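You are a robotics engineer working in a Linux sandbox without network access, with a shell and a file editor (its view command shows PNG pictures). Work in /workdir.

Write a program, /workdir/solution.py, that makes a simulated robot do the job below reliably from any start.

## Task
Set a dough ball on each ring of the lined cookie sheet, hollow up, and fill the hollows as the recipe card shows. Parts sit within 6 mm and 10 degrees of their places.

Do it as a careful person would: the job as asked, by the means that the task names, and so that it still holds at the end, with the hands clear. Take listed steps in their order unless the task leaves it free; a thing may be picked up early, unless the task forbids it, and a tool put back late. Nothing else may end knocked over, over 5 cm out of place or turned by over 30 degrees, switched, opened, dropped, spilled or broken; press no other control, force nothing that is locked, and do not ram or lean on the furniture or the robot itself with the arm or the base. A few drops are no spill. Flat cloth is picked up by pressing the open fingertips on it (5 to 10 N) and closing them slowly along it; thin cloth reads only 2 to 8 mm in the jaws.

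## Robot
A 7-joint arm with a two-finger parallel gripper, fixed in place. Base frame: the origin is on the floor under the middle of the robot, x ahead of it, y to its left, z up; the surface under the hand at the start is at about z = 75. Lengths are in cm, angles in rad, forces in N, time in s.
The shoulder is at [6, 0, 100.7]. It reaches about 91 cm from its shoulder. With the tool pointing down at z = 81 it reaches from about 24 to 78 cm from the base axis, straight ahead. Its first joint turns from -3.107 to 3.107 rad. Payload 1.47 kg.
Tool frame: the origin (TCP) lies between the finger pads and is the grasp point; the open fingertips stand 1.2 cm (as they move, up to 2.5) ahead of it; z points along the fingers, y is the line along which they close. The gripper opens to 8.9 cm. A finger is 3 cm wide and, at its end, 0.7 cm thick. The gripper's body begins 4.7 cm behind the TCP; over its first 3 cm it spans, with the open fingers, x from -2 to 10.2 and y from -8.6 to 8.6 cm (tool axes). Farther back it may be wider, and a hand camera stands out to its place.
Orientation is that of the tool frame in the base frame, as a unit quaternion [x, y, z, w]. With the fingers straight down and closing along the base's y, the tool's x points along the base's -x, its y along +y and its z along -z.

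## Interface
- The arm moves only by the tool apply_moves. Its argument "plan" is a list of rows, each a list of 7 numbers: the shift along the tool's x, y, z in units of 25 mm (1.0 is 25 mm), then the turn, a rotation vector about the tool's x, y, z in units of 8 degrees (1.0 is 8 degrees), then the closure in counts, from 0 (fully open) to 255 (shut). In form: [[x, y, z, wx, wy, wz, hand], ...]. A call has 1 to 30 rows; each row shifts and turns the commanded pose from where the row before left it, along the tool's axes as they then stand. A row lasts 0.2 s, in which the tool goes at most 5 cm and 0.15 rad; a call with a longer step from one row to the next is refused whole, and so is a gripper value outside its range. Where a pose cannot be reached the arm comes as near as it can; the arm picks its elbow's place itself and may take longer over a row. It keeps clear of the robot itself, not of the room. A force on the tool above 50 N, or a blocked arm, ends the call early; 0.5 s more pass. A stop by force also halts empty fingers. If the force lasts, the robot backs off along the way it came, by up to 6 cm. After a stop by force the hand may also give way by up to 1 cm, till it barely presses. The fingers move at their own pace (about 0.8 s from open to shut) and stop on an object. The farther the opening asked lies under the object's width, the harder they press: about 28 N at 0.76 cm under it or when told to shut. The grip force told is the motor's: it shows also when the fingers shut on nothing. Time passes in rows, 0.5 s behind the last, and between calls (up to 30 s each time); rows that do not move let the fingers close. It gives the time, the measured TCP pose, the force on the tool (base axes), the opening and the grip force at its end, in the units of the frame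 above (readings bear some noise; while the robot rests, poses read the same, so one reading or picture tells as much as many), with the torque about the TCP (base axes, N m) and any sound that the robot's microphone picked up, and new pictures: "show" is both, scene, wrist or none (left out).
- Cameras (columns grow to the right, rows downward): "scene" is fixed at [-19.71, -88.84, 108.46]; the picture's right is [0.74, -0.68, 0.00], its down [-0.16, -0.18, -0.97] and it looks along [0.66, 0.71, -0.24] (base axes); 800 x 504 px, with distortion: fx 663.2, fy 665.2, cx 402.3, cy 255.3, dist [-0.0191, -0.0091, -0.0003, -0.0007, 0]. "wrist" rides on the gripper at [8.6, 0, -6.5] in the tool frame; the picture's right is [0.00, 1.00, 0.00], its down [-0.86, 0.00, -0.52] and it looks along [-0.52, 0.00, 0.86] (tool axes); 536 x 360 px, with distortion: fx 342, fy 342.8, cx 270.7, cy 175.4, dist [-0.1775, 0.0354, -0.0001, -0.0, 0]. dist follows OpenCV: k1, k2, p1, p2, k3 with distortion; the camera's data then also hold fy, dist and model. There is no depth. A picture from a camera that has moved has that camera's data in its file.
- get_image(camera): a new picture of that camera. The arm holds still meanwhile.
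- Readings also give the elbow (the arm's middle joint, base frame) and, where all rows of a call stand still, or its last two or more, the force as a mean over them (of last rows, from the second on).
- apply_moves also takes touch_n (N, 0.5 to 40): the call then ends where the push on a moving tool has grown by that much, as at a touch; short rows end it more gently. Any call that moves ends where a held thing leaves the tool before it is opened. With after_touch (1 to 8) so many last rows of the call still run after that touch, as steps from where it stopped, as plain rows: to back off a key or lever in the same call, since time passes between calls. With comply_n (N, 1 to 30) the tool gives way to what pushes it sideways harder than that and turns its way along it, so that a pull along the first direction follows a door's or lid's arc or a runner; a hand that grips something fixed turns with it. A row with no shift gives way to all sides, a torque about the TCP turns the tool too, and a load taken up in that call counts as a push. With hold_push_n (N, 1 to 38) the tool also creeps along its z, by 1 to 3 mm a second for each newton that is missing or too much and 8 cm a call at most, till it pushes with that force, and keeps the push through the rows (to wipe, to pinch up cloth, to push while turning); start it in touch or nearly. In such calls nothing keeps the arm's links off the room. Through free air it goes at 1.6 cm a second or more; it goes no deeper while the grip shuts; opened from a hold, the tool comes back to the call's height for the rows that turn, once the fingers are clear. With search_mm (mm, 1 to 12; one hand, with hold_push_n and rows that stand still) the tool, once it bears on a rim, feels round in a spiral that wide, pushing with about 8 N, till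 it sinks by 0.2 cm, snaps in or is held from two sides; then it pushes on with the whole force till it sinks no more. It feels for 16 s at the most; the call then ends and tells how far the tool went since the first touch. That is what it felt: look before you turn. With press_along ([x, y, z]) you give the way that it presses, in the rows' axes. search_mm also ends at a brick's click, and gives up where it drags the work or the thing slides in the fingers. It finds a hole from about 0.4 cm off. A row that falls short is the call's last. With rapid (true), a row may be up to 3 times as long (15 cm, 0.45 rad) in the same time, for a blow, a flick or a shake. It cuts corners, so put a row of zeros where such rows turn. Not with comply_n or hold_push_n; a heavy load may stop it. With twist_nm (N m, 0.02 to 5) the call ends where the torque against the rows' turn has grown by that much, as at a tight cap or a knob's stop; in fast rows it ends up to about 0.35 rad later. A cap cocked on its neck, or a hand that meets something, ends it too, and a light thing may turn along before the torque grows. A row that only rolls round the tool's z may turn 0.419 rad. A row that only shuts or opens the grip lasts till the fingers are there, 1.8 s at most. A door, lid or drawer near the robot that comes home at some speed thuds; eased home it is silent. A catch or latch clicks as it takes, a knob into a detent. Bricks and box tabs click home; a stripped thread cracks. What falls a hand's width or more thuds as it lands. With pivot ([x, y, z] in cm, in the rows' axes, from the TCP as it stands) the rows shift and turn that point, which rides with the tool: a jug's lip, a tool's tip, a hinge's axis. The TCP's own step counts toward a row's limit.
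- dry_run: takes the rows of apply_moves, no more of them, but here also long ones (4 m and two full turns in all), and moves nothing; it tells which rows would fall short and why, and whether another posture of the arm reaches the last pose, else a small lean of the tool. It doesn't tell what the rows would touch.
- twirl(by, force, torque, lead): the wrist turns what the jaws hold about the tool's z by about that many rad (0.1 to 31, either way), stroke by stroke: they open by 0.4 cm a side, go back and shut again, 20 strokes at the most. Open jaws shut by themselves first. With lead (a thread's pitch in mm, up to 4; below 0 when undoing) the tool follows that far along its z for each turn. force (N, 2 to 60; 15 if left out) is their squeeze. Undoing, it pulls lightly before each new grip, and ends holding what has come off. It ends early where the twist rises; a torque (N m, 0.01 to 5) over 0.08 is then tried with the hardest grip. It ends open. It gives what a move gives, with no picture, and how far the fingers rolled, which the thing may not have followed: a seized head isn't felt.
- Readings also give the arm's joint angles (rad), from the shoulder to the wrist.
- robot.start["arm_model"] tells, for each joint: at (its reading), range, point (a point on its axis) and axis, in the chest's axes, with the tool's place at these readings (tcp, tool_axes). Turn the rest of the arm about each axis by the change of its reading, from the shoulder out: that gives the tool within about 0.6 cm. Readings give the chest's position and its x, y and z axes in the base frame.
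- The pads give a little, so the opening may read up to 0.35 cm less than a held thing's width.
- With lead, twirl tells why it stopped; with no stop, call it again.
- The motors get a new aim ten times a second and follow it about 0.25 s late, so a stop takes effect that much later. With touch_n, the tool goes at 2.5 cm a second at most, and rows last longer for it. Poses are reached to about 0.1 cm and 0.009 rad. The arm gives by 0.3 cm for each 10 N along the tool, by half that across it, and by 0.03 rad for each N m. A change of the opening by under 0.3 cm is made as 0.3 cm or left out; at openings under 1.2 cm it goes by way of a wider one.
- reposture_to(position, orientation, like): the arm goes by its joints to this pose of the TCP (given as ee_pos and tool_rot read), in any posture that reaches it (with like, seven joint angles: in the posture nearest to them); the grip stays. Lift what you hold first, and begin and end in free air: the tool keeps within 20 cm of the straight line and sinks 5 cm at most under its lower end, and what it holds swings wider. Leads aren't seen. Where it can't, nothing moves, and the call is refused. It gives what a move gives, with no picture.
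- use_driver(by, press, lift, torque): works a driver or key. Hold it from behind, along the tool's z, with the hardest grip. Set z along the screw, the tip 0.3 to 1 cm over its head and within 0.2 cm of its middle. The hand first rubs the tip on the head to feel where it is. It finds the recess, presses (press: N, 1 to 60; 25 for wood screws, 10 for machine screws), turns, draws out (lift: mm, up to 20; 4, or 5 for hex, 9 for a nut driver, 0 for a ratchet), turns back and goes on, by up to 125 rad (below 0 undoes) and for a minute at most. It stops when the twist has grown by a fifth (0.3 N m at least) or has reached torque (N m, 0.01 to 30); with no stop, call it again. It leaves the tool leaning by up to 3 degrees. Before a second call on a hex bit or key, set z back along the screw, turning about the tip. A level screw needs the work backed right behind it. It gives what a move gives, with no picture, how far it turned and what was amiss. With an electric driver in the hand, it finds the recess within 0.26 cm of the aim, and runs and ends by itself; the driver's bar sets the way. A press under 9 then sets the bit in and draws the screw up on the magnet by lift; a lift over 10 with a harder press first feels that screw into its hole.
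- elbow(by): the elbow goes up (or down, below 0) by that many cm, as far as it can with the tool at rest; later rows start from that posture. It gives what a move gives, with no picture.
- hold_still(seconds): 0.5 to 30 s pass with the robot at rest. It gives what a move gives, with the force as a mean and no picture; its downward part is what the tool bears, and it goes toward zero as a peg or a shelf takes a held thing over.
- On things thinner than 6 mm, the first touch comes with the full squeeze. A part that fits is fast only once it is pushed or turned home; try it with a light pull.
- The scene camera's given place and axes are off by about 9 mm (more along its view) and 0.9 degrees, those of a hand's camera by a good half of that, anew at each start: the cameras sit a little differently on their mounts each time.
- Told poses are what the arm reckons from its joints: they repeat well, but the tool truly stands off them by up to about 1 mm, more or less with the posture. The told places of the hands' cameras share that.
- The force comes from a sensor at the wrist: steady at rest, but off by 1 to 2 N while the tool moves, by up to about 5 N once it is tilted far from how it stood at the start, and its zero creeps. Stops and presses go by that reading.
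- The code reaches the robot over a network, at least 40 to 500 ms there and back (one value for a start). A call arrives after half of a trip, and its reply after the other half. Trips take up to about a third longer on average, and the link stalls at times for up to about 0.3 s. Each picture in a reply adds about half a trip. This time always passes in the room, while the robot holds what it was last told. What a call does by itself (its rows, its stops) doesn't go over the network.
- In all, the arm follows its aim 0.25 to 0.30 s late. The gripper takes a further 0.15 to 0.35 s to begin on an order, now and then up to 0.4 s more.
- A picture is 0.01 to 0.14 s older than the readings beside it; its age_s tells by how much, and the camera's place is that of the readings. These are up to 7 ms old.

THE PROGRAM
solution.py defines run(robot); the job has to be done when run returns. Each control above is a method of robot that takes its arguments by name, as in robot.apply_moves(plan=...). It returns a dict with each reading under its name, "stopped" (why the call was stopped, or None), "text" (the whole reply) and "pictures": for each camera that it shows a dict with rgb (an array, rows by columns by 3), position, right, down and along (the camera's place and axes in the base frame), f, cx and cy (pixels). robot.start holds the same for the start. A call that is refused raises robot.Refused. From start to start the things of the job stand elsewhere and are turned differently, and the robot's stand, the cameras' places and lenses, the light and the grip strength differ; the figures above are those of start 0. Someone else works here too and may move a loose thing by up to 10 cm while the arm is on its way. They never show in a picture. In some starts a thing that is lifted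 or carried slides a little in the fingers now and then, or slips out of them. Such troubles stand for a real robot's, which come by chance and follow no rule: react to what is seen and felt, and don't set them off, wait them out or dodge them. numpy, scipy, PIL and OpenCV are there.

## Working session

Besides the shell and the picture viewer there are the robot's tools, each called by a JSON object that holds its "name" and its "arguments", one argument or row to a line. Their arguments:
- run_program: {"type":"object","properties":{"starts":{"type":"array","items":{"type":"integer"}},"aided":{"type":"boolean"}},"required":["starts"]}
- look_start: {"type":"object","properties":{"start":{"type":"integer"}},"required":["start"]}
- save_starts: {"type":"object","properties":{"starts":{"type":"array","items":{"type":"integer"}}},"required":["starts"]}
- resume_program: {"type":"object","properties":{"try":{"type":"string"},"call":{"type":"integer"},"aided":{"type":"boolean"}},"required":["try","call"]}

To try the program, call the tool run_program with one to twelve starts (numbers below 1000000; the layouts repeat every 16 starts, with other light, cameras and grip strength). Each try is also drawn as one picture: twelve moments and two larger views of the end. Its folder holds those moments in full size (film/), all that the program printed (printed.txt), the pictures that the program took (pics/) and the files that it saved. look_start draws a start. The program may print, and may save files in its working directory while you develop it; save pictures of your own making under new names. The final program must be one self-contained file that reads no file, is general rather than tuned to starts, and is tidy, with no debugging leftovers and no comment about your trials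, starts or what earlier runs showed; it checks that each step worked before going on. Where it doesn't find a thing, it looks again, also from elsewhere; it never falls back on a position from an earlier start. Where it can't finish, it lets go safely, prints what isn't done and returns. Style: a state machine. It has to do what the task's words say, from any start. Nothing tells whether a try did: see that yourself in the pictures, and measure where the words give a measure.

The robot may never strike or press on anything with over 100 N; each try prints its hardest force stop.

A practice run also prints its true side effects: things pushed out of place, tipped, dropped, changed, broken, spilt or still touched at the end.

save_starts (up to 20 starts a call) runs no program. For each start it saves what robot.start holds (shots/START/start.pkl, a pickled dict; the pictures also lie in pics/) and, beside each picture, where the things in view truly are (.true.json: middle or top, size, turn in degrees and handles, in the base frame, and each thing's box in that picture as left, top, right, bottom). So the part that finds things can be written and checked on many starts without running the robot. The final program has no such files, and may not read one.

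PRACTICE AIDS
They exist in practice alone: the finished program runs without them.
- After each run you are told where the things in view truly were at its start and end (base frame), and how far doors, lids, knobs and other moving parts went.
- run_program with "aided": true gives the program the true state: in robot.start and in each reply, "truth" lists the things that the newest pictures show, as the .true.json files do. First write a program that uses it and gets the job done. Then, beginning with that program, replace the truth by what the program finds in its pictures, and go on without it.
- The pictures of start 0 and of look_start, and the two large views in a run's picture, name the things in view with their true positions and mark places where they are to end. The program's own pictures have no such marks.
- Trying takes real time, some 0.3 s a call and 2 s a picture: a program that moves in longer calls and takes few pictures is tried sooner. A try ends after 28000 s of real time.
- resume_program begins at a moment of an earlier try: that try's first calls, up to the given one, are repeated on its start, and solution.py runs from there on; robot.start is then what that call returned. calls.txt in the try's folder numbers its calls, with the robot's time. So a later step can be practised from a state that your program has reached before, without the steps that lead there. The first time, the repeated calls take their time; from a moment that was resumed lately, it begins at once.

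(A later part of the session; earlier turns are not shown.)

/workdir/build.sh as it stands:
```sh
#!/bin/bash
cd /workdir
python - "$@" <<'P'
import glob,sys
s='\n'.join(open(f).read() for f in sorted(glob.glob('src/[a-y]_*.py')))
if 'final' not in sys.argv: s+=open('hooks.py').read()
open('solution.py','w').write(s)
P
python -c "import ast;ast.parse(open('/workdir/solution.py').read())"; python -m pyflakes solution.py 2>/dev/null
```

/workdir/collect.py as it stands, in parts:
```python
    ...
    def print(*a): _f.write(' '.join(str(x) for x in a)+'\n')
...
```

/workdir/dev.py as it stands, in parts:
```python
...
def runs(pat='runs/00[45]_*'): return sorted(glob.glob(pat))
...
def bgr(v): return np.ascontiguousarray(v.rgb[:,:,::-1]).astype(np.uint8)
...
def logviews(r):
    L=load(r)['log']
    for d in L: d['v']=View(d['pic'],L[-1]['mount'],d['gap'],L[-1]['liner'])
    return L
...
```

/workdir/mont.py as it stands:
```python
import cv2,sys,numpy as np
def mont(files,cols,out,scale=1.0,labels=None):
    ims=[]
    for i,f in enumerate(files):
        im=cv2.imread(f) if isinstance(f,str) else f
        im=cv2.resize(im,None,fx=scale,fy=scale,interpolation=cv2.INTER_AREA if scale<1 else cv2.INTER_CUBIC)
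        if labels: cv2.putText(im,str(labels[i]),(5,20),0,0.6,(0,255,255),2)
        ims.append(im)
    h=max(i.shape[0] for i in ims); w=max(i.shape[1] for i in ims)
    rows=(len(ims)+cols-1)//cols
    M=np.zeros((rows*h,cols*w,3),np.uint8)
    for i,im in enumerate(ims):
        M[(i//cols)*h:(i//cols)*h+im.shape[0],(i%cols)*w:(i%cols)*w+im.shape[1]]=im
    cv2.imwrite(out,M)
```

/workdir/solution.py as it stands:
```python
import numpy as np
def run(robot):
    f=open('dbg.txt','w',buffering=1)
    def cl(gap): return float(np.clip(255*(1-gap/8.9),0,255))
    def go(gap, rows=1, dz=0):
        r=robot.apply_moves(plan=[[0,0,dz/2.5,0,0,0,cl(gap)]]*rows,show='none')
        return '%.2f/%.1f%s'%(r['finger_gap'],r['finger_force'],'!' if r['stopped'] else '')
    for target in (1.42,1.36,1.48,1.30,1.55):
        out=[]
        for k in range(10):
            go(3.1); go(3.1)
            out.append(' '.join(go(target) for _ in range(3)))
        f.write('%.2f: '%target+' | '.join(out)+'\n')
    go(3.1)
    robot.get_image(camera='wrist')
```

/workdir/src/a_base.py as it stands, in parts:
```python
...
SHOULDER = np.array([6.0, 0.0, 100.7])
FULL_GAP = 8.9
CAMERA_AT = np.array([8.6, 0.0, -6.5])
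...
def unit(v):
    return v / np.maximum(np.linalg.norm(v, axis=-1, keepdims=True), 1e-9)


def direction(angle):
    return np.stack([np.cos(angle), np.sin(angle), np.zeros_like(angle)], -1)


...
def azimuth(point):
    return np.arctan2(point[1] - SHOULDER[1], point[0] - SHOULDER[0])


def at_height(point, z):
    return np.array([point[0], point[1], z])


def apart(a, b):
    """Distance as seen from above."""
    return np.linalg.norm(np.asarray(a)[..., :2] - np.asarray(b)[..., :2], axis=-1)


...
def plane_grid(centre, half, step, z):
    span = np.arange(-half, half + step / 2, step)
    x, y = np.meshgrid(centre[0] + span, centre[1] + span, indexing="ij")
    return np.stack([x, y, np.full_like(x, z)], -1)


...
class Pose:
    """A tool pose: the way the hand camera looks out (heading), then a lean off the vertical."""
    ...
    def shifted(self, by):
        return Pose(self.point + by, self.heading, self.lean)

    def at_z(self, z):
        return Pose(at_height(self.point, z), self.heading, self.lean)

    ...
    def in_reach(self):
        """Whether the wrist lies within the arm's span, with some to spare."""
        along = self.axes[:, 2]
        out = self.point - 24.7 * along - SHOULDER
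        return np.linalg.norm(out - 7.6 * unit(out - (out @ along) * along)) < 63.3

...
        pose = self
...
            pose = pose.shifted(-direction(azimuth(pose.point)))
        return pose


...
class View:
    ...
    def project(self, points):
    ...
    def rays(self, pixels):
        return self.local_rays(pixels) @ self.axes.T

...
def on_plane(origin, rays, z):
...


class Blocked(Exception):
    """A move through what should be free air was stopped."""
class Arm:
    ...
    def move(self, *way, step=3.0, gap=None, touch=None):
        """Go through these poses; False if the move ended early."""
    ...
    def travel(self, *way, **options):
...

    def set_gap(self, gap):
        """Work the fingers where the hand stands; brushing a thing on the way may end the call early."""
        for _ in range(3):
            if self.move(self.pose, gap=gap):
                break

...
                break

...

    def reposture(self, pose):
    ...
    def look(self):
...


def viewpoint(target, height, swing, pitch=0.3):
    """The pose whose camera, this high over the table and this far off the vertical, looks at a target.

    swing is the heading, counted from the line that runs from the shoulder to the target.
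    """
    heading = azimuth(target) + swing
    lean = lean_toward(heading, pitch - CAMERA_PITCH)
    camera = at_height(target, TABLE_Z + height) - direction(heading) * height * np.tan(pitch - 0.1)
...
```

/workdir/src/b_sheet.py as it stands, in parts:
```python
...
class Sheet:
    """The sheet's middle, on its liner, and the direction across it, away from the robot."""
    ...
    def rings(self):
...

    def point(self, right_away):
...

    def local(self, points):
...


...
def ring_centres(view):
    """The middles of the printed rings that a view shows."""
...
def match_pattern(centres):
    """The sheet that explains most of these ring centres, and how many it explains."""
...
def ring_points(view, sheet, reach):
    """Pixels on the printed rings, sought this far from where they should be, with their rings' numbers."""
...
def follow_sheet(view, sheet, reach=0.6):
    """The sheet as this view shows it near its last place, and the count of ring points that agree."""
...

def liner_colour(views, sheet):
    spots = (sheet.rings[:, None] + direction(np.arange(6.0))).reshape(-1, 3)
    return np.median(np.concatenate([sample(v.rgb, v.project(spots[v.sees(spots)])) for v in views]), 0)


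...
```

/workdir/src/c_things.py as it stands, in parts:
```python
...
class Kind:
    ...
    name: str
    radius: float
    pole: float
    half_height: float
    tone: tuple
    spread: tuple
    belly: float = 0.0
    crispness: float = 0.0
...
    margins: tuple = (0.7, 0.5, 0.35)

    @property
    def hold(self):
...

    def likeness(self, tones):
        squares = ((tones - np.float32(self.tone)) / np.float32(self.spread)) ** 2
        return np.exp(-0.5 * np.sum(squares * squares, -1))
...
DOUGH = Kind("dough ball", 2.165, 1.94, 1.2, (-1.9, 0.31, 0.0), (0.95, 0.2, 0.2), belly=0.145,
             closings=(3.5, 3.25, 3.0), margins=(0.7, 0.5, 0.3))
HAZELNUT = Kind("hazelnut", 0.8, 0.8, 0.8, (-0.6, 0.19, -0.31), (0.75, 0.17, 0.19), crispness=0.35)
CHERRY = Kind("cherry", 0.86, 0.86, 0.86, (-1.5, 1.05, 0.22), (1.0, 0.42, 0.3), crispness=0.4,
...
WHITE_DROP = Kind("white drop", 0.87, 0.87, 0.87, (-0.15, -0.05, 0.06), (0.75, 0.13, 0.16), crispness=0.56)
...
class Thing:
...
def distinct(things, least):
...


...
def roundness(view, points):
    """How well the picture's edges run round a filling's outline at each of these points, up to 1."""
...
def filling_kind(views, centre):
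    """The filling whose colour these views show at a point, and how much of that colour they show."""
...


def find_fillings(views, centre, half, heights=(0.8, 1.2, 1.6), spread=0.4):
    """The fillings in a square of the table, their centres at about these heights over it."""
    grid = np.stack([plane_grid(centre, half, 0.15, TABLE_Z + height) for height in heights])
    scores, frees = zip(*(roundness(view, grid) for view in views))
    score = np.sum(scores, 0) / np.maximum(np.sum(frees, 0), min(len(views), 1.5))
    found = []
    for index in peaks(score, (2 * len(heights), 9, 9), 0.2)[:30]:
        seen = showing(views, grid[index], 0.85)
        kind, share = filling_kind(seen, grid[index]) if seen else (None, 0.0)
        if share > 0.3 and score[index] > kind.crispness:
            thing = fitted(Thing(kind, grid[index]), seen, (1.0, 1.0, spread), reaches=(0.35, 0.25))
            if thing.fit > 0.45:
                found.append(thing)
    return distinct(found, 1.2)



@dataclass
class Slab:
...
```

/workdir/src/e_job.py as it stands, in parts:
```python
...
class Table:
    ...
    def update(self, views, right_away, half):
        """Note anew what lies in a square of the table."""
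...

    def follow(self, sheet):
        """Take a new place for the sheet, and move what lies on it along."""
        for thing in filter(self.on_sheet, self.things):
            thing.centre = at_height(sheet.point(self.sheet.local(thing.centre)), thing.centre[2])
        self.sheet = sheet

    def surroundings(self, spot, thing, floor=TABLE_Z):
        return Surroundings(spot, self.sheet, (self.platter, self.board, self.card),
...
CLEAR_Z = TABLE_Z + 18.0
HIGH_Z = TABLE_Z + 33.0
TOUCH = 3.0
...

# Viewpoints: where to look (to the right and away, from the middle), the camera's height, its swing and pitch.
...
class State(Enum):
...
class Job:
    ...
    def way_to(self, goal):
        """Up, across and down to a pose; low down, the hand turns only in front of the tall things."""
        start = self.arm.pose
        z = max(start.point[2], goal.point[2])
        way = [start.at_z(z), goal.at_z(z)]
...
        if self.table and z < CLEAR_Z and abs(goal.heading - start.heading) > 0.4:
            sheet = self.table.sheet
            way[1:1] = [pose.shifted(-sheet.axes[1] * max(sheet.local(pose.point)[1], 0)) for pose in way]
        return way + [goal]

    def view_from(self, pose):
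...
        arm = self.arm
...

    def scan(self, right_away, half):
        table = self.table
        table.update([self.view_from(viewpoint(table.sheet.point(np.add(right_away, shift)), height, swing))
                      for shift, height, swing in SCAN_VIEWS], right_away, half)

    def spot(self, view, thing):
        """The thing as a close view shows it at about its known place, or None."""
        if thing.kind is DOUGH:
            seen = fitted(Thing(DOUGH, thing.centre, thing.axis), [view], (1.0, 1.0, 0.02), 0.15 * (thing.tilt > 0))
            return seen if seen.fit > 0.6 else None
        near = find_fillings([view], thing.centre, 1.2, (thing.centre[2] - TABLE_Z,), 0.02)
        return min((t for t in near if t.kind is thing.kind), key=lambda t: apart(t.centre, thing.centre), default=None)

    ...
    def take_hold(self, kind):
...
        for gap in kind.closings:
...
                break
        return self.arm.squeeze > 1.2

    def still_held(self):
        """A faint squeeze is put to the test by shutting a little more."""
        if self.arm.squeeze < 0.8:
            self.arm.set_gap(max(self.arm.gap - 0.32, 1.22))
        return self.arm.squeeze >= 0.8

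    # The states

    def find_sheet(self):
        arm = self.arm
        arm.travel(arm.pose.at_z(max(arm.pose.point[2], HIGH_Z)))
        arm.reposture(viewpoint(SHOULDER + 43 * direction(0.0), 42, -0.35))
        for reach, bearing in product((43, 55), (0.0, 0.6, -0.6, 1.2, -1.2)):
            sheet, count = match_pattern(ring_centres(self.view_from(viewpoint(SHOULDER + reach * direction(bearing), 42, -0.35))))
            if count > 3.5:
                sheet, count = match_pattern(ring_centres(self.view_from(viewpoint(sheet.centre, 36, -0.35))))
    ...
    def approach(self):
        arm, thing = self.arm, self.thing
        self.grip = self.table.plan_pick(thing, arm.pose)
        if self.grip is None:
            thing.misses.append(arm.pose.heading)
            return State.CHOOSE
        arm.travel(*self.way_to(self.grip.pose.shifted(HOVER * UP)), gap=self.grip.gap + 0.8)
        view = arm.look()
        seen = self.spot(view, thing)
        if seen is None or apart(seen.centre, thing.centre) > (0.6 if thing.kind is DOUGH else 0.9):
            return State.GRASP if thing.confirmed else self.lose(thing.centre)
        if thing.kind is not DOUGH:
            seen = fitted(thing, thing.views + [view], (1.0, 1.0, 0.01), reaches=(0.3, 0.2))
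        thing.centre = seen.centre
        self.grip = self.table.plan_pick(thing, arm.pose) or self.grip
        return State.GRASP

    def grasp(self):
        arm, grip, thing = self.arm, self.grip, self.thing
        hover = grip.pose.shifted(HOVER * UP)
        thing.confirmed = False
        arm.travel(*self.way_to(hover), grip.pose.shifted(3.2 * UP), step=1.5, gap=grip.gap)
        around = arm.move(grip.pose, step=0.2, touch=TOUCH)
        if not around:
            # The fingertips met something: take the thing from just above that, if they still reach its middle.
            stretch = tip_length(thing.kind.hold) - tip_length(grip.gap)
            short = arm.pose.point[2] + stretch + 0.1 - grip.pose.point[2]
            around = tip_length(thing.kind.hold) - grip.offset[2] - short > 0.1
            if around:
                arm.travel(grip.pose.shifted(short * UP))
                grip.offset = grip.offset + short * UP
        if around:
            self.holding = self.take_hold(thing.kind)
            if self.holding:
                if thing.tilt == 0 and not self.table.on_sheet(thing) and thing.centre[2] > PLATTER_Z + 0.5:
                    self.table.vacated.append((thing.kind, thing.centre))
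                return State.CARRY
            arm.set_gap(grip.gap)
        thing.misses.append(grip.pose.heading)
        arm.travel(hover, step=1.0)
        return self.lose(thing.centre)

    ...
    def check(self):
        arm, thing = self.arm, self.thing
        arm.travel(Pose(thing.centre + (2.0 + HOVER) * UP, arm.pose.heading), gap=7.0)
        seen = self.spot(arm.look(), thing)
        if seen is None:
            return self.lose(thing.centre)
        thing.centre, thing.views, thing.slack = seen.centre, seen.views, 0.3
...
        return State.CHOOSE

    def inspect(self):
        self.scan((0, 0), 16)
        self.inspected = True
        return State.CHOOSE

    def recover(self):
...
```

```bash
cd /workdir && cat $(ls -d runs/* | tail -1)/dbg.txt
```

```text
1.42: 1.65/4.1 1.65/3.9 1.65/4.2 | 1.65/5.7 1.65/5.6 1.65/5.3 | 1.65/3.7 1.65/4.2 1.65/3.9 | 1.65/5.0 1.65/5.1 1.65/4.4 | 1.65/4.1 1.65/3.5 1.65/3.4 | 1.65/4.8 1.65/4.9 1.65/5.1 | 1.65/3.7 1.65/3.5 1.65/3.2 | 1.65/4.8 1.65/4.6 1.65/4.8 | 1.65/3.4 1.65/3.3 1.65/3.8 | 1.65/5.0 1.65/4.6 1.65/4.1
1.36: 1.65/5.5 1.65/5.1 1.65/5.7 | 1.65/5.2 1.65/5.6 1.65/5.1 | 1.65/5.8 1.65/5.6 1.65/5.6 | 1.65/5.7 1.65/6.0 1.65/5.5 | 1.65/5.4 1.65/5.2 1.65/5.6 | 1.65/5.8 1.65/6.2 1.65/5.6 | 1.65/5.6 1.65/5.3 1.65/5.3 | 1.65/6.4 1.65/5.7 1.65/5.7 | 1.65/5.5 1.65/5.6 1.65/4.9 | 1.65/5.2 1.65/5.1 1.65/5.4
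1.48: 1.65/3.7 1.65/3.8 1.65/3.1 | 1.65/3.4 1.65/3.4 1.65/2.8 | 1.65/2.8 1.65/3.2 1.65/2.9 | 1.65/3.0 1.65/2.6 1.65/2.4 | 1.65/2.3 1.65/2.7 1.65/2.9 | 1.65/2.7 1.65/3.2 1.65/2.7 | 1.65/2.6 1.65/2.7 1.65/2.4 | 1.65/3.2 1.65/3.2 1.65/2.9 | 1.65/3.2 1.65/2.9 1.65/2.7 | 1.65/2.6 1.65/2.5 1.65/3.2
1.30: 1.60/7.8 1.60/7.8 1.60/7.8 | 1.60/7.5 1.60/7.4 1.60/8.2 | 1.60/7.7 1.60/8.3 1.60/7.7 | 1.60/7.3 1.60/7.5 1.60/7.5 | 1.60/7.5 1.60/7.6 1.60/7.2 | 1.60/7.8 1.60/7.1 1.60/7.2 | 1.60/7.6 1.60/7.4 1.60/7.7 | 1.60/7.5 1.60/7.6 1.60/7.8 | 1.60/7.8 1.60/7.2 1.60/7.4 | 1.60/7.7 1.60/7.5 1.60/7.9
1.55: 1.65/2.4 1.65/3.2 1.65/2.7 | 1.65/3.1 1.65/3.0 1.65/2.6 | 1.51/0.1! 1.51/0.1 1.51/0.0 | 1.51/0.1 1.51/0.0 1.51/0.0 | 1.51/0.1 1.51/0.2 1.51/0.1 | 1.51/0.0 1.51/0.0 1.51/0.0 | 1.51/0.1 1.51/0.1 1.51/0.0 | 1.51/0.2 1.51/0.0 1.51/0.1 | 1.51/0.0 1.51/0.0 1.51/0.1 | 1.51/0.1 1.51/0.0 1.51/0.0
```

```bash
cd /workdir && python - <<'E'
import re
def sub(f,a,b):
    s=open(f).read(); assert s.count(a)==1,(f,a,s.count(a)); open(f,'w').write(s.replace(a,b))
A,C,E='src/a_base.py','src/c_things.py','src/e_job.py'
sub(C,'''    closings: tuple = (1.52, 1.42, 1.32, 1.22)
    squeeze: float = 2.6
''','''    closings: tuple = (1.26, 1.1)
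''')
sub(C,"return self.closings[1]","return self.closings[0]")
sub(C,"closings=(3.95, 3.82, 3.69, 3.55, 3.4, 3.25), squeeze=2.0, margins","closings=(3.5, 3.25, 3.0), margins")
sub(C,"closings=(1.62, 1.52, 1.42, 1.32, 1.22))","closings=(1.38, 1.22))")
sub(A,'''        return np.linalg.norm(out - 7.6 * unit(out - (out @ along) * along)) < 63.3
''','''        return np.linalg.norm(out - 7.6 * unit(out - (out @ along) * along)) < 63.3

    def drawn_in(self):
        """This pose, drawn toward the shoulder as far as is needed to reach it."""
        pose = self
        while not pose.in_reach() and apart(pose.point, SHOULDER) > 25:
            pose = pose.shifted(-direction(azimuth(pose.point)))
        return pose
''')
sub(A,'''    pose = Pose(camera - Pose(camera, heading, lean).axes @ CAMERA_AT, heading, lean)
    while not pose.in_reach():
        pose = pose.shifted(-direction(azimuth(pose.point)))
    return pose
''','''    return Pose(camera - Pose(camera, heading, lean).axes @ CAMERA_AT, heading, lean).drawn_in()
''')
sub(A,'''        """Work the fingers where the hand stands; brushing a thing on the way may end the call early."""
        for _ in range(3):
            if self.move(self.pose, gap=gap):
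                break
''','''        """Work the fingers where the hand stands; brushing a thing on the way may end the call early."""
        for _ in range(3):
            if self.move(self.pose, gap=gap):
                break

    def shut_to(self, gap):
        """Shut the fingers this far and wait till two readings agree."""
        self.set_gap(gap)
        for _ in range(6):
            width, squeeze = self.gap, self.squeeze
            if self.move(self.pose) and abs(self.gap - width) < 0.06 and abs(self.squeeze - squeeze) < 1.5:
                break

    def raise_elbow(self):
        """The arm lets its elbow drift to one side; bring it back up when it has."""
        if abs(self.reading["joint angles"][2]) > 0.7:
            self.reading = self.robot.elbow(by=25)
''')
sub(E,'''        way = [start.at_z(z), goal.at_z(z)]
''','''        way = [start.at_z(z), goal.at_z(z)]
        if z > CLEAR_Z:
            way = [start.at_z(max(start.point[2], CLEAR_Z)), *(pose.drawn_in() for pose in way)]
''')
sub(E,'''        self.arm.travel(*self.way_to(pose), gap=None if self.holding else FULL_GAP)
        return self.arm.look()
''','''        """A picture from this pose, or from as near to it as the arm comes."""
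        arm = self.arm
        if not arm.move(*self.way_to(pose), gap=None if self.holding else FULL_GAP) and arm.reading["stopped"]:
            raise Blocked(arm.reading["stopped"])
        return arm.look()
''')
sub(E,'''        """Shut the fingers bit by bit till they press just firmly enough; False if they find nothing."""
        for gap in kind.closings:
            if self.arm.gap < gap + 0.35:
                self.arm.set_gap(gap + 0.5)      # the fingers make no small steps
            self.arm.set_gap(gap)
            if self.arm.squeeze > kind.squeeze:
                break
''','''        """Shut the fingers till they press with a few newtons; False if they find nothing."""
        for gap in kind.closings:
            if self.arm.gap < gap + 0.5:
                self.arm.set_gap(gap + 1.0)      # the fingers make no small steps
            self.arm.shut_to(gap)
            if self.arm.squeeze > FIRM:
                break
''')
sub(E,"TOUCH = 3.0\n","TOUCH = 3.0\nFIRM = 2.5              # a fainter squeeze lets the fingers chatter on a light thing\n")
sub(E,'''        thing.centre, thing.views, thing.slack = seen.centre, seen.views, 0.3
''','''        thing.centre, thing.views, thing.slack = seen.centre, seen.views, 0.3
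        arm.raise_elbow()
''')
E
cat > t.py <<'E'
exec(open('dev.py').read())
for r in runs('runs/008_*'):
    L=logviews(r); out=[]
    for d in L:
        if d['tag']=='carry':
            s=Sheet(*d['info']['sheet']); n,a=follow_sheet(d['v'],s)
            out.append('%d:%.2f'%(a,apart(n.rings,s.rings).max()))
    print(r,' '.join(out))
    out=[]
    for d in L:
        if d['tag']=='inspect':
            s=Sheet(*d['info']['sheet']); n,a=follow_sheet(d['v'],s); m,c=match_pattern(ring_centres(d['v']))
            out.append('%d:%.2f(%.1f %.2f)'%(a,apart(n.rings,s.rings).max(),c,apart(m.centre,s.centre) if m else -1))
    print('   insp',' '.join(out))
E
python t.py
```

```text
runs/008_start10 109:0.02 100:0.04 113:0.01 134:0.03 108:0.02 115:0.04 96:0.02 86:0.06 95:0.06 86:0.03 68:0.03 79:0.02 72:0.04 99:0.01 103:0.01 96:0.06 107:0.04 101:0.04 82:0.02 90:0.03
   insp 179:0.05(10.0 0.03) 176:0.05(10.0 0.04) 140:0.03(8.0 0.07) 186:0.03(10.0 0.01) 175:0.02(10.0 0.03)
runs/008_start11 106:0.09 109:0.02 102:0.07 137:0.03 106:0.01 104:0.07 91:0.05 79:0.06 85:0.05 81:0.08 58:0.03 71:0.04 71:0.02 114:0.06 97:0.04 91:0.02 90:0.04 94:0.06 67:0.10 63:0.08
   insp 171:0.04(9.9 0.07) 177:0.04(10.0 0.04) 141:0.02(8.0 3.78) 175:0.02(10.0 0.06) 156:0.06(10.0 0.10)
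runs/008_start2 102:0.13 118:0.09 110:0.09 124:0.06 101:0.06 107:0.10 91:0.05 72:0.03 70:0.04 56:0.06 75:0.08 73:0.07 102:0.08 105:0.06 88:0.02 101:0.08 90:0.04 71:0.04 63:0.07 95:0.06
   insp 142:0.04(10.0 0.03) 175:0.01(9.4 0.09) 133:0.04(8.0 0.01) 174:0.10(10.0 0.10) 167:0.11(9.0 0.11)
runs/008_start5 72:0.04 108:0.04 114:0.03 106:0.05 137:0.03 106:0.05 107:0.01 101:0.03 94:0.03 77:0.01 71:0.04 91:0.04 84:0.02 104:0.03 126:0.04 100:0.05 106:0.06 102:0.01 86:0.04 73:0.02 64:0.03 95:0.06
   insp 179:0.03(10.0 0.08) 184:0.01(10.0 0.00) 139:0.03(8.0 3.67) 186:0.04(10.0 0.04) 180:0.04(10.0 0.07)
runs/008_start6 103:0.18 114:0.16 115:0.03 138:0.05 115:0.15 101:0.14 108:0.12 91:0.17 86:0.13 76:0.08 70:0.05 63:0.11 110:0.10 110:0.13 123:0.13 108:0.07 107:0.07 95:0.02 104:0.06 69:0.16 104:0.07
   insp 
runs/008_start7 112:0.09 104:0.06 115:0.08 137:0.08 111:0.12 108:0.03 108:0.06 82:0.06 92:0.04 70:0.02 83:0.10 110:0.05 77:0.06 123:0.05 100:0.08 101:0.04 105:0.04 127:0.03 78:0.07 84:0.01 92:0.08
   insp 179:0.07(10.0 0.07) 180:0.06(9.9 0.09) 160:0.06(8.0 0.10) 175:0.11(10.0 0.08) 170:0.08(9.0 0.11)
runs/008_start8 137:0.05 113:0.04 113:0.04 132:0.02 97:0.02 109:0.03 130:0.03 80:0.01 78:0.03 64:0.02 80:0.05 107:0.06 112:0.06 100:0.04 104:0.01 97:0.05 117:0.02 93:0.03 74:0.02 76:0.05
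   insp 162:0.03(10.0 0.03) 182:0.03(10.0 0.03) 128:0.02(7.0 3.73) 177:0.03(10.0 0.03) 168:0.05(10.0 0.08)
runs/008_start9 90:0.06 118:0.03 111:0.03 96:0.04 127:0.04 115:0.05 116:0.05 116:0.07 129:0.05 89:0.03 85:0.02 64:0.03 94:0.07 104:0.02 123:0.05 101:0.09 106:0.01 124:0.05 71:0.10 71:0.01 77:0.03
   insp 155:0.04(10.0 0.07) 172:0.05(10.0 0.05) 127:0.03(8.0 0.02) 167:0.05(10.0 0.09) 164:0.05(10.0 0.05)
```

```bash
cd /workdir && cat > t.py <<'E'
exec(open('dev.py').read())
rng=np.random.default_rng(0); res=[]
for r in runs('runs/008_start[5678]'):
    L=logviews(r)
    for d in L:
        if d['tag']=='carry':
            s=Sheet(*d['info']['sheet'])
            for k in range(4):
                dist=rng.uniform(1,10); s2=Sheet(s.centre+dist*direction(rng.uniform(0,6.3)),s.facing+rng.uniform(-.1,.1))
                n,a=follow_sheet(d['v'],s2); g=d['info']['goal']
                res.append((dist,a,apart(n.point(s2.local(g)),g)))
res=np.array(res)
for th in (20,25,30,35,40): print(th,np.mean((res[:,1]>=th)&(res[:,2]<.35)))
print(res[(res[:,1]>=25)&(res[:,2]<.35)])
E
python t.py; grep -n "#452 t" runs/008_start6/dbg.txt; grep -n "#452 t" runs/008_start8/dbg.txt; grep -n "#568 t" runs/008_start5/dbg.txt; grep -B14 "#289 t" runs/008_start11/dbg.txt | cut -c1-200;  grep -B8 "#139 t" runs/008_start7/dbg.txt | cut -c1-200
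```

```text
20 0.20535714285714285
25 0.13392857142857142
30 0.07142857142857142
35 0.023809523809523808
40 0.017857142857142856
[[ 1.756 25.     0.062]
 [ 3.154 31.     0.329]
 [ 4.025 28.     0.276]
 [ 2.796 33.     0.25 ]
 [ 8.401 44.     0.102]
 [ 5.85  42.     0.088]
 [ 8.993 26.     0.12 ]
 [ 4.716 30.     0.11 ]
 [ 6.345 36.     0.346]
 [ 9.494 26.     0.244]
 [ 1.535 38.     0.311]
 [ 3.78  43.     0.284]
 [ 8.921 32.     0.305]
 [ 4.56  29.     0.153]
 [ 6.199 27.     0.149]
 [ 6.707 30.     0.293]
 [ 7.064 30.     0.169]
 [ 7.073 27.     0.342]
 [ 2.368 33.     0.06 ]
 [ 9.11  29.     0.125]
 [ 2.746 32.     0.276]
 [ 5.201 27.     0.316]
 [ 5.284 31.     0.157]
 [ 9.429 27.     0.224]
 [ 2.784 31.     0.219]
 [ 4.585 29.     0.349]
 [ 6.025 25.     0.321]
 [ 8.877 33.     0.273]
 [ 3.382 26.     0.281]
 [ 6.501 26.     0.216]
 [ 2.294 28.     0.195]
 [ 7.75  26.     0.22 ]
 [ 5.252 29.     0.212]
 [ 8.663 28.     0.2  ]
 [ 6.188 40.     0.241]
 [ 3.211 32.     0.102]
 [ 2.343 32.     0.325]
 [ 1.31  33.     0.303]
 [ 7.972 48.     0.126]
 [ 2.91  30.     0.134]
 [ 5.751 32.     0.166]
 [ 1.837 28.     0.184]
 [ 8.563 42.     0.286]
 [ 7.356 28.     0.273]
 [ 2.555 25.     0.116]]
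398:#452 t=974 APPROACH -> SEARCH (0.2s) white drop [ 41.47 -61.06  76.6 ] uv [36.2  -2.72] tilt 0 goal [-11.1   0. ] off 47.40 err [-0.03  0.34 -0.  ] tilt 0 | swing -4.94 lean 0.08 gap 3.1 offs [0.   0.   2.05] cost 0.17
342:#452 t=877 APPROACH -> SEARCH (0.1s) hazelnut [69.28 -7.79 75.8 ] uv [ 34.93 -15.03] tilt 0 goal [-3.7 -0. ] off 41.40 err [-0.02  0.11  0.1 ] tilt 97 | swing -5.34 lean 0.00 gap 3.0 offs [-0.35  0.    2.05] cost 0.13
439:#568 t=1067 APPROACH -> SEARCH (0.1s) white drop [68.12  7.38 76.6 ] uv [28.43 -0.16] tilt 0 goal [-11.1   0. ] off 39.50  | swing -4.94 lean 0.00 gap 3.1 offs [0.   0.   2.05] cost 0.00
#273 t=642 SET_DOWN -> CHECK (0.0s) 
#275 t=644 CHECK -> CHOOSE (0.1s) white drop [57.71 20.06 78.  ] uv [7.2  6.45] tilt 0 goal [7.3 6.4] off 0.14 
#278 t=657 APPROACH -> GRASP (0.3s) hazelnut [71.4   3.78 75.79] uv [28.39  4.55] tilt 0 goal [3.7 0.1] off 25.10  | swing -5.42 lean 0.00 gap 3.0 offs [0.   0.   2.05] cost 0.00
     #279 apply 5 ee [71.39  3.8  80.96] F [-0.4, -0.8, -0.8] gap 3.0 sq 0.0  
     #280 apply 16 ee [71.47  3.85 77.89] F [-0.4, 0.3, 1.3] gap 3.0 sq 0.0  
     #281 apply 1 ee [71.4   3.83 77.83] F [-0.2, -0.5, -1.0] gap 1.48 sq 0.0  
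     #282 apply 1 ee [71.4   3.83 77.84] F [-0.5, -0.2, -0.8] gap 1.88 sq 0.0  
     #283 apply 1 ee [71.4   3.83 77.84] F [-0.3, -0.3, -1.0] gap 1.4 sq 0.2  
     #284 apply 1 ee [71.4   3.83 77.84] F [-0.5, -0.5, -1.1] gap 1.8 sq 0.0  
     #285 apply 1 ee [71.4   3.83 77.84] F [-0.5, -0.5, -1.1] gap 1.28 sq 0.1  
     #286 apply 1 ee [71.4   3.84 77.84] F [-0.2, -0.2, -1.1] gap 1.68 sq 0.0  
     #287 apply 1 ee [71.4   3.84 77.84] F [-0.3, -0.4, -1.1] gap 1.2 sq 0.1  
     #288 apply 1 ee [71.4   3.84 77.84] F [-0.2, -0.5, -0.9] gap 3.0 sq 0.1  
     #289 apply 6 ee [71.39  3.68 83.78] F [-0.4, -0.6, -1.1] gap 3.0 sq 0.0  
#289 t=680 GRASP -> SEARCH (0.0s) 
     #132 apply 1 ee [46.56  4.53 78.92] F [-0.1, 0.0, -0.1] gap 4.02 sq 0.0  
     #133 apply 1 ee [46.56  4.53 78.92] F [-0.2, -0.1, 0.0] gap 3.47 sq 0.0  
     #134 apply 1 ee [46.56  4.53 78.92] F [-0.2, 0.0, -0.1] gap 3.86 sq 0.1  
     #135 apply 1 ee [46.56  4.53 78.92] F [-0.1, -0.1, -0.1] gap 3.39 sq 0.0  
     #136 apply 1 ee [46.56  4.53 78.92] F [-0.2, 0.0, 0.0] gap 3.67 sq 0.1  
     #137 apply 1 ee [46.56  4.53 78.92] F [-0.1, 0.0, 0.0] gap 3.2 sq 0.1  
     #138 apply 1 ee [46.56  4.53 78.92] F [-0.1, 0.0, -0.1] gap 5.69 sq 0.0  
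     #139 apply 7 ee [46.54  4.67 84.95] F [-0.2, -0.1, -0.2] gap 5.69 sq 0.0  
#139 t=263 GRASP -> SEARCH (0.0s) 
```

```bash
cd /workdir && grep -B14 "#139 t" runs/008_start7/dbg.txt | head -7 | cut -c1-200; grep -A3 "#139 t" runs/008_start7/dbg.txt | cut -c1-520;  grep -A3 "#289 t" runs/008_start11/dbg.txt | cut -c1-620; grep -A2 "#568 t" runs/008_start5/dbg.txt | cut -c1-620; cat > t.py <<'E'
exec(open('dev.py').read())
ims=[]
for r,n in (('runs/008_start6',452),('runs/008_start8',452),('runs/008_start5',568),('runs/008_start11',278)):
    for d in logviews(r):
        if d['n']==n:
            v=d['v']; k,c,_=d['info']['thing']; kind=[x for x in FILLINGS if x.name==k][0]
            im=bgr(v); cv2.circle(im,tuple(v.project(c).astype(int)),3,(0,255,0),-1); ims.append(im)
            grid=plane_grid(c,1.2,.15,c[2]); sc,fr=roundness(v,grid); i=np.unravel_index(sc.argmax(),sc.shape)
            print(r,k,c,'score',sc.max(),grid[i],filling_kind([v],grid[i])[0].name,filling_kind([v],grid[i])[1],[(t.kind.name,t.centre,t.fit) for t in find_fillings([v],c,1.2,(c[2]-TABLE_Z,),.02)],[t['centre'] for t in d['truth'] if apart(t['centre'],c)<3])
cv2.imwrite('v/a.png',np.vstack([np.hstack(ims[:2]),np.hstack(ims[2:])]))
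E
python t.py
```

```text
     #126 apply 16 ee [46.55  4.52 78.91] F [-0.1, -0.1, 0.0] gap 5.69 sq 0.0  
     #127 apply 1 ee [46.56  4.53 78.92] F [-0.1, -0.1, 0.0] gap 3.86 sq 0.1  
     #128 apply 1 ee [46.56  4.53 78.92] F [-0.2, -0.1, -0.1] gap 4.33 sq 0.1  
     #129 apply 1 ee [46.56  4.53 78.92] F [-0.1, 0.0, -0.1] gap 3.78 sq 0.0  
     #130 apply 1 ee [46.56  4.53 78.92] F [-0.1, 0.0, -0.1] gap 4.21 sq 0.0  
     #131 apply 1 ee [46.56  4.53 78.92] F [-0.1, -0.1, 0.0] gap 3.67 sq 0.0  
     #132 apply 1 ee [46.56  4.53 78.92] F [-0.1, 0.0, -0.1] gap 4.02 sq 0.0  
#139 t=263 GRASP -> SEARCH (0.0s) 
#150 t=288 SEARCH -> CHOOSE (2.2s) d(3.7,0.0,76.60) d(-42.4,-12.6,77.00) d(-47.2,-2.1,77.00) d(11.3,-0.1,76.60) d(7.4,6.4,76.60) d(7.4,-6.4,76.60) h(27.4,1.9,76.60) h(33.9,-2.8,76.60) w(36.6,-6.8,76.60) c(21.3,-12.5,75.80) h(28.1,-6.9,76.60) w(27.3,-2.6,76.60) c(26.7,12.3,75.80) h(40.2,4.6,75.80) w(34.6,13.2,75.80) w(22.4,3.6,76.60) d(-34.1,-10.2,77.20) d(-24.5,-3.1,77.20) d(-45.1,5.9,77.20) d(-37.1,3.8,77.20) N=20
#152 t=293 APPROACH -> GRASP (0.1s) dough ball [39.13 -0.63 77.2 ] uv [-24.54  -3.08] tilt 0 goal [0.  6.4] off 26.31 err [ 0.03 -0.03  0.  ] tilt 0 | swing -4.62 lean 0.00 gap 5.7 offs [0.   0.   1.76] cost 0.00
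     #153 apply 5 ee [39.13 -0.64 82.2 ] F [-0.3, 0.0, 0.0] gap 5.69 sq 0.1  
#289 t=680 GRASP -> SEARCH (0.0s) 
#300 t=708 SEARCH -> CHOOSE (1.9s) d(7.3,6.4,76.60) d(7.4,-6.4,76.60) d(-0.0,6.4,76.60) d(-0.1,-6.4,76.60) d(11.2,-0.0,76.60) d(-7.4,-6.5,76.60) d(-7.4,6.4,76.60) d(3.7,0.1,76.60) d(-3.7,0.0,76.60) d(-11.0,0.2,76.60) h(-23.3,-0.8,76.60) w(11.2,0.1,78.00) w(7.2,6.5,78.00) c(26.3,-10.5,76.60) c(22.8,-10.7,76.60) h(7.3,-6.3,78.00) h(18.6,-12.6,75.80) w(23.8,5.0,75.80) w(19.0,4.7,75.80) h(31.6,3.3,75.80) h(42.4,-6.7,75.80) N=21
#302 t=716 APPROACH -> GRASP (0.8s) hazelnut [72.77  0.64 75.8 ] uv [31.58  3.28] tilt 0 goal [3.7 0.1] off 28.07  | swing -5.59 lean 0.00 gap 3.0 offs [0.7  0.   2.05] cost 0.51
     #303 apply 5 ee [73.3   1.03 81.02] F [-0.8, -0.7, -1.1] gap 2.96 sq 0.1  
#568 t=1067 APPROACH -> SEARCH (0.1s) white drop [68.12  7.38 76.6 ] uv [28.43 -0.16] tilt 0 goal [-11.1   0. ] off 39.50  | swing -4.94 lean 0.00 gap 3.1 offs [0.   0.   2.05] cost 0.00
#579 t=1090 SEARCH -> CHOOSE (1.4s) h(3.8,-0.0,78.00) d(3.7,0.1,76.60) d(-0.0,6.5,76.60) d(0.0,-6.4,76.60) d(-3.7,-0.0,76.60) d(-7.4,-6.4,76.60) d(-11.1,0.0,76.60) d(-7.4,6.4,76.60) w(-7.6,-6.4,78.00) c(0.3,-6.4,78.00) d(7.4,6.3,76.60) d(7.4,-6.4,76.60) d(11.0,-0.1,76.60) h(7.4,-6.4,78.00) w(7.5,6.3,78.00) w(11.0,-0.1,78.00) h(-3.5,-0.2,78.00) h(-7.3,6.3,78.00) w(28.5,-0.1,76.60) c(18.8,-7.0,75.80) N=20
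#581 t=1094 APPROACH -> GRASP (0.2s) white drop [68.22  7.38 76.59] uv [28.51 -0.09] tilt 0 goal [-11.1   0. ] off 39.58  | swing -4.70 lean 0.00 gap 3.1 offs [0.   0.   2.05] cost 0.00
runs/008_start6 white drop [ 41.475 -61.064  76.599] score 0.5290822982788086 [ 40.575 -61.514  76.599] white drop 0.21111463 [] [[41.5, -61.4, 76.6]]
runs/008_start8 hazelnut [69.281 -7.786 75.8  ] score 0.5060420632362366 [69.131 -7.936 75.8  ] hazelnut 0.96007454 [('hazelnut', array([68.617, -8.74 , 75.801]), np.float64(0.825))] [[69.3, -7.9, 75.7]]
runs/008_start5 white drop [68.118  7.384 76.599] score 0.5033758878707886 [68.118  7.384 76.599] white drop 0.94813603 [] []
runs/008_start11 hazelnut [71.378  3.785 75.798] score 0.7188581824302673 [71.378  3.785 75.798] hazelnut 0.96966624 [('hazelnut', array([71.422,  3.774, 75.798]), np.float64(0.825))] []
```

View /workdir/v/a.png

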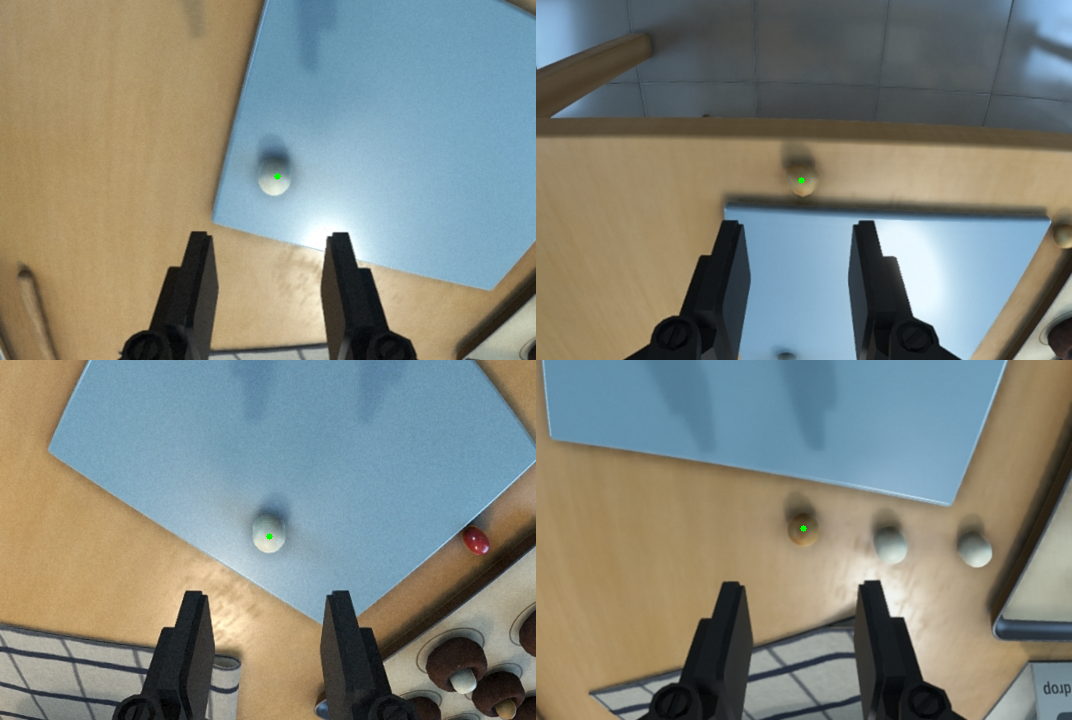

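```bash
cd /workdir && cat > ed.py <<'E'
def sub(f,a,b):
    s=open(f).read(); assert s.count(a)==1,(f,a,s.count(a)); open(f,'w').write(s.replace(a,b))
A,B,C,D,E=['src/'+x+'.py' for x in ('a_base','b_sheet','c_things','d_plan','e_job')]
E
python - <<'E'
from ed import *
sub(C,'''def find_fillings(views, centre, half, heights=(0.8, 1.2, 1.6), spread=0.4):
    """The fillings in a square of the table, their centres at about these heights over it."""
''','''def find_fillings(views, centre, half, heights=(0.8, 1.2, 1.6), expected=False):
    """The fillings in a square of the table, their centres at about these heights over it.

    Where one is expected, its height is taken as known and a fainter outline will do.
    """
    spread, strictness, least_apart = (0.02, 0.7, 0.5) if expected else (0.4, 1.0, 1.2)
''')
sub(C,"score[index] > kind.crispness:","score[index] > strictness * kind.crispness:")
sub(C,"    return distinct(found, 1.2)\n\n\n\n","    return distinct(found, least_apart)\n\n\n")
sub(E,"(thing.centre[2] - TABLE_Z,), 0.02)","(thing.centre[2] - TABLE_Z,), expected=True)")
E
cat > t.py <<'E'
exec(open('dev.py').read())
rng=np.random.default_rng(0); tr=[]; fa=[]; errs=[]
for r in runs('runs/008_start*'):
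    L=logviews(r)
    for d in L:
        v=d['v']
        if d['tag']=='carry':
            s=Sheet(*d['info']['sheet'])
            for k in range(2):
                s2=Sheet(s.centre+k*rng.uniform(1,10)*direction(rng.uniform(0,6.3)),s.facing+k*rng.uniform(-.1,.1))
                pixels,ring=ring_points(v,s2,.6)
                off=np.abs(apart(on_plane(v.place,v.rays(pixels),LINER_Z),s2.rings[ring])-RING_RADIUS)
                (fa if k else tr).append((len(off),np.mean(off<.2),np.sum(off<.2)))
        if d['tag'] in ('approach','check') and d['info']['thing'][0]!='dough ball':
            k,c,_=d['info']['thing']; kind=[x for x in FILLINGS if x.name==k][0]
            seen=Job.spot(None,v,Thing(kind,c)); T=[t['centre'] for t in d['truth'] if k.split()[0] in t['name'] and apart(t['centre'],c)<1.5]
            if seen is None or apart(seen.centre,c)>.5 or (T and apart(seen.centre,T[0])>.3): print(r,d['n'],d['tag'],k,c,seen and seen.centre,T)
            if seen and T: errs.append(apart(seen.centre,T[0]))
tr,fa=np.array(tr),np.array(fa)
print(np.percentile(tr,[0,1,5,50],axis=0),np.percentile(fa,[50,90,97,100],axis=0),np.percentile(errs,[50,90,99]))
E
python t.py
```

```text
runs/008_start5 490 check cherry [43.617 23.075 78.   ] [43.366 23.463 78.   ] [[43.6, 23.2, 78.0]]
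runs/008_start6 356 check cherry [ 37.803 -24.825  78.   ] [ 38.083 -24.347  77.998] []
runs/008_start8 531 check hazelnut [54.444 37.232 78.   ] [54.201 37.157 78.003] [[54.2, 37.5, 77.9]]
[[ 70.      0.682  55.   ]
 [ 71.92    0.712  58.64 ]
 [ 79.      0.75   65.2  ]
 [115.      0.842  99.   ]] [[ 54.      0.265  14.   ]
 [ 84.6     0.36   24.   ]
 [ 94.08    0.442  30.08 ]
 [118.      0.849  45.   ]] [0.109 0.214 0.344]
```

```bash
cd /workdir && python - <<'E'
from ed import *
sub(B,'''def liner_colour(''','''def lies_still(view, sheet):
    """Whether the rings that a view shows are where this sheet has them."""
    pixels, ring = ring_points(view, sheet, 0.6)
    if len(ring) < 20:
        return True
    off = apart(on_plane(view.place, view.rays(pixels), LINER_Z), sheet.rings[ring]) - RING_RADIUS
    return np.mean(np.abs(off) < 0.25) > 0.55


def liner_colour(''')
sub(E,'''    def follow(self, sheet):
        """Take a new place for the sheet, and move what lies on it along."""
        for thing in filter(self.on_sheet, self.things):
            thing.centre = at_height(sheet.point(self.sheet.local(thing.centre)), thing.centre[2])
        self.sheet = sheet

''','')
sub(E,'''        table = self.table
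        table.update([self.view_from(viewpoint(table.sheet.point(np.add(right_away, shift)), height, swing))
                      for shift, height, swing in SCAN_VIEWS], right_away, half)
''','''        """Look at a square of the table from several sides and note what lies there."""
        views = [self.view_from(viewpoint(self.table.sheet.point(np.add(right_away, shift)), height, swing))
                 for shift, height, swing in SCAN_VIEWS]
        self.table.update(views, right_away, half)
        return views
''')
sub(E,'''        view = arm.look()
        expected = view''','''        view = arm.look()
        if not lies_still(view, table.sheet):
            self.put_back()
            return State.FIND_SHEET
        expected = view''')
sub(E,'''        self.scan((0, 0), 16)
        self.inspected = True
        return State.CHOOSE
''','''        self.inspected = lies_still(self.scan((0, 0), 16)[0], self.table.sheet)
        return State.CHOOSE if self.inspected else State.FIND_SHEET
''')
sub(E,'''        if self.holding:
            arm.move(*self.way_to(self.grip.pose.shifted(3.0 * UP)))
            arm.move(self.grip.pose, step=0.2, touch=TOUCH)
            arm.set_gap(self.grip.gap)
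''','''        if self.holding:
            self.put_back()
''')
sub(E,'''    # The states
''','''    def put_back(self):
        """Let go of the held thing where it was taken from."""
        arm, grip = self.arm, self.grip
        arm.move(*self.way_to(grip.pose.shifted(3.0 * UP)))
        arm.move(grip.pose, step=0.2, touch=TOUCH)
        arm.set_gap(grip.gap)
        self.holding = False

    # The states
''')
E
cat > t.py <<'E'
exec(open('dev.py').read())
for r in runs('runs/008_start*'):
    L=logviews(r); print(r,[int(lies_still(d['v'],Sheet(*d['info']['sheet']))) for d in L if d['tag'] in('inspect','carry')])
E
python t.py; ./build.sh; python -c "import ast;ast.parse(open('solution.py').read())"
```

```text
runs/008_start10 [1, 1, 1, 1, 1, 1, 1, 1, 1, 1, 1, 1, 1, 1, 1, 1, 1, 1, 1, 1, 1, 1, 1, 1, 1]
runs/008_start11 [1, 1, 1, 1, 1, 1, 1, 1, 1, 1, 1, 1, 1, 1, 1, 1, 1, 1, 1, 1, 1, 1, 1, 1, 1]
runs/008_start2 [1, 1, 1, 1, 1, 1, 1, 1, 1, 1, 1, 1, 1, 1, 1, 1, 1, 1, 1, 1, 1, 1, 1, 1, 1]
runs/008_start5 [1, 1, 1, 1, 1, 1, 1, 1, 1, 1, 1, 1, 1, 1, 1, 1, 1, 1, 1, 1, 1, 1, 1, 1, 1, 1, 1]
runs/008_start6 [1, 1, 1, 1, 1, 1, 1, 1, 1, 1, 1, 1, 1, 1, 1, 1, 1, 1, 1, 1, 1]
runs/008_start7 [1, 1, 1, 1, 1, 1, 1, 1, 1, 1, 1, 1, 1, 1, 1, 1, 1, 1, 1, 1, 1, 1, 1, 1, 1, 1]
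runs/008_start8 [1, 1, 1, 1, 1, 1, 1, 1, 1, 1, 1, 1, 1, 1, 1, 1, 1, 1, 1, 1, 1, 1, 1, 1, 1]
runs/008_start9 [1, 1, 1, 1, 1, 1, 1, 1, 1, 1, 1, 1, 1, 1, 1, 1, 1, 1, 1, 1, 1, 0, 1, 1, 1, 1]
```

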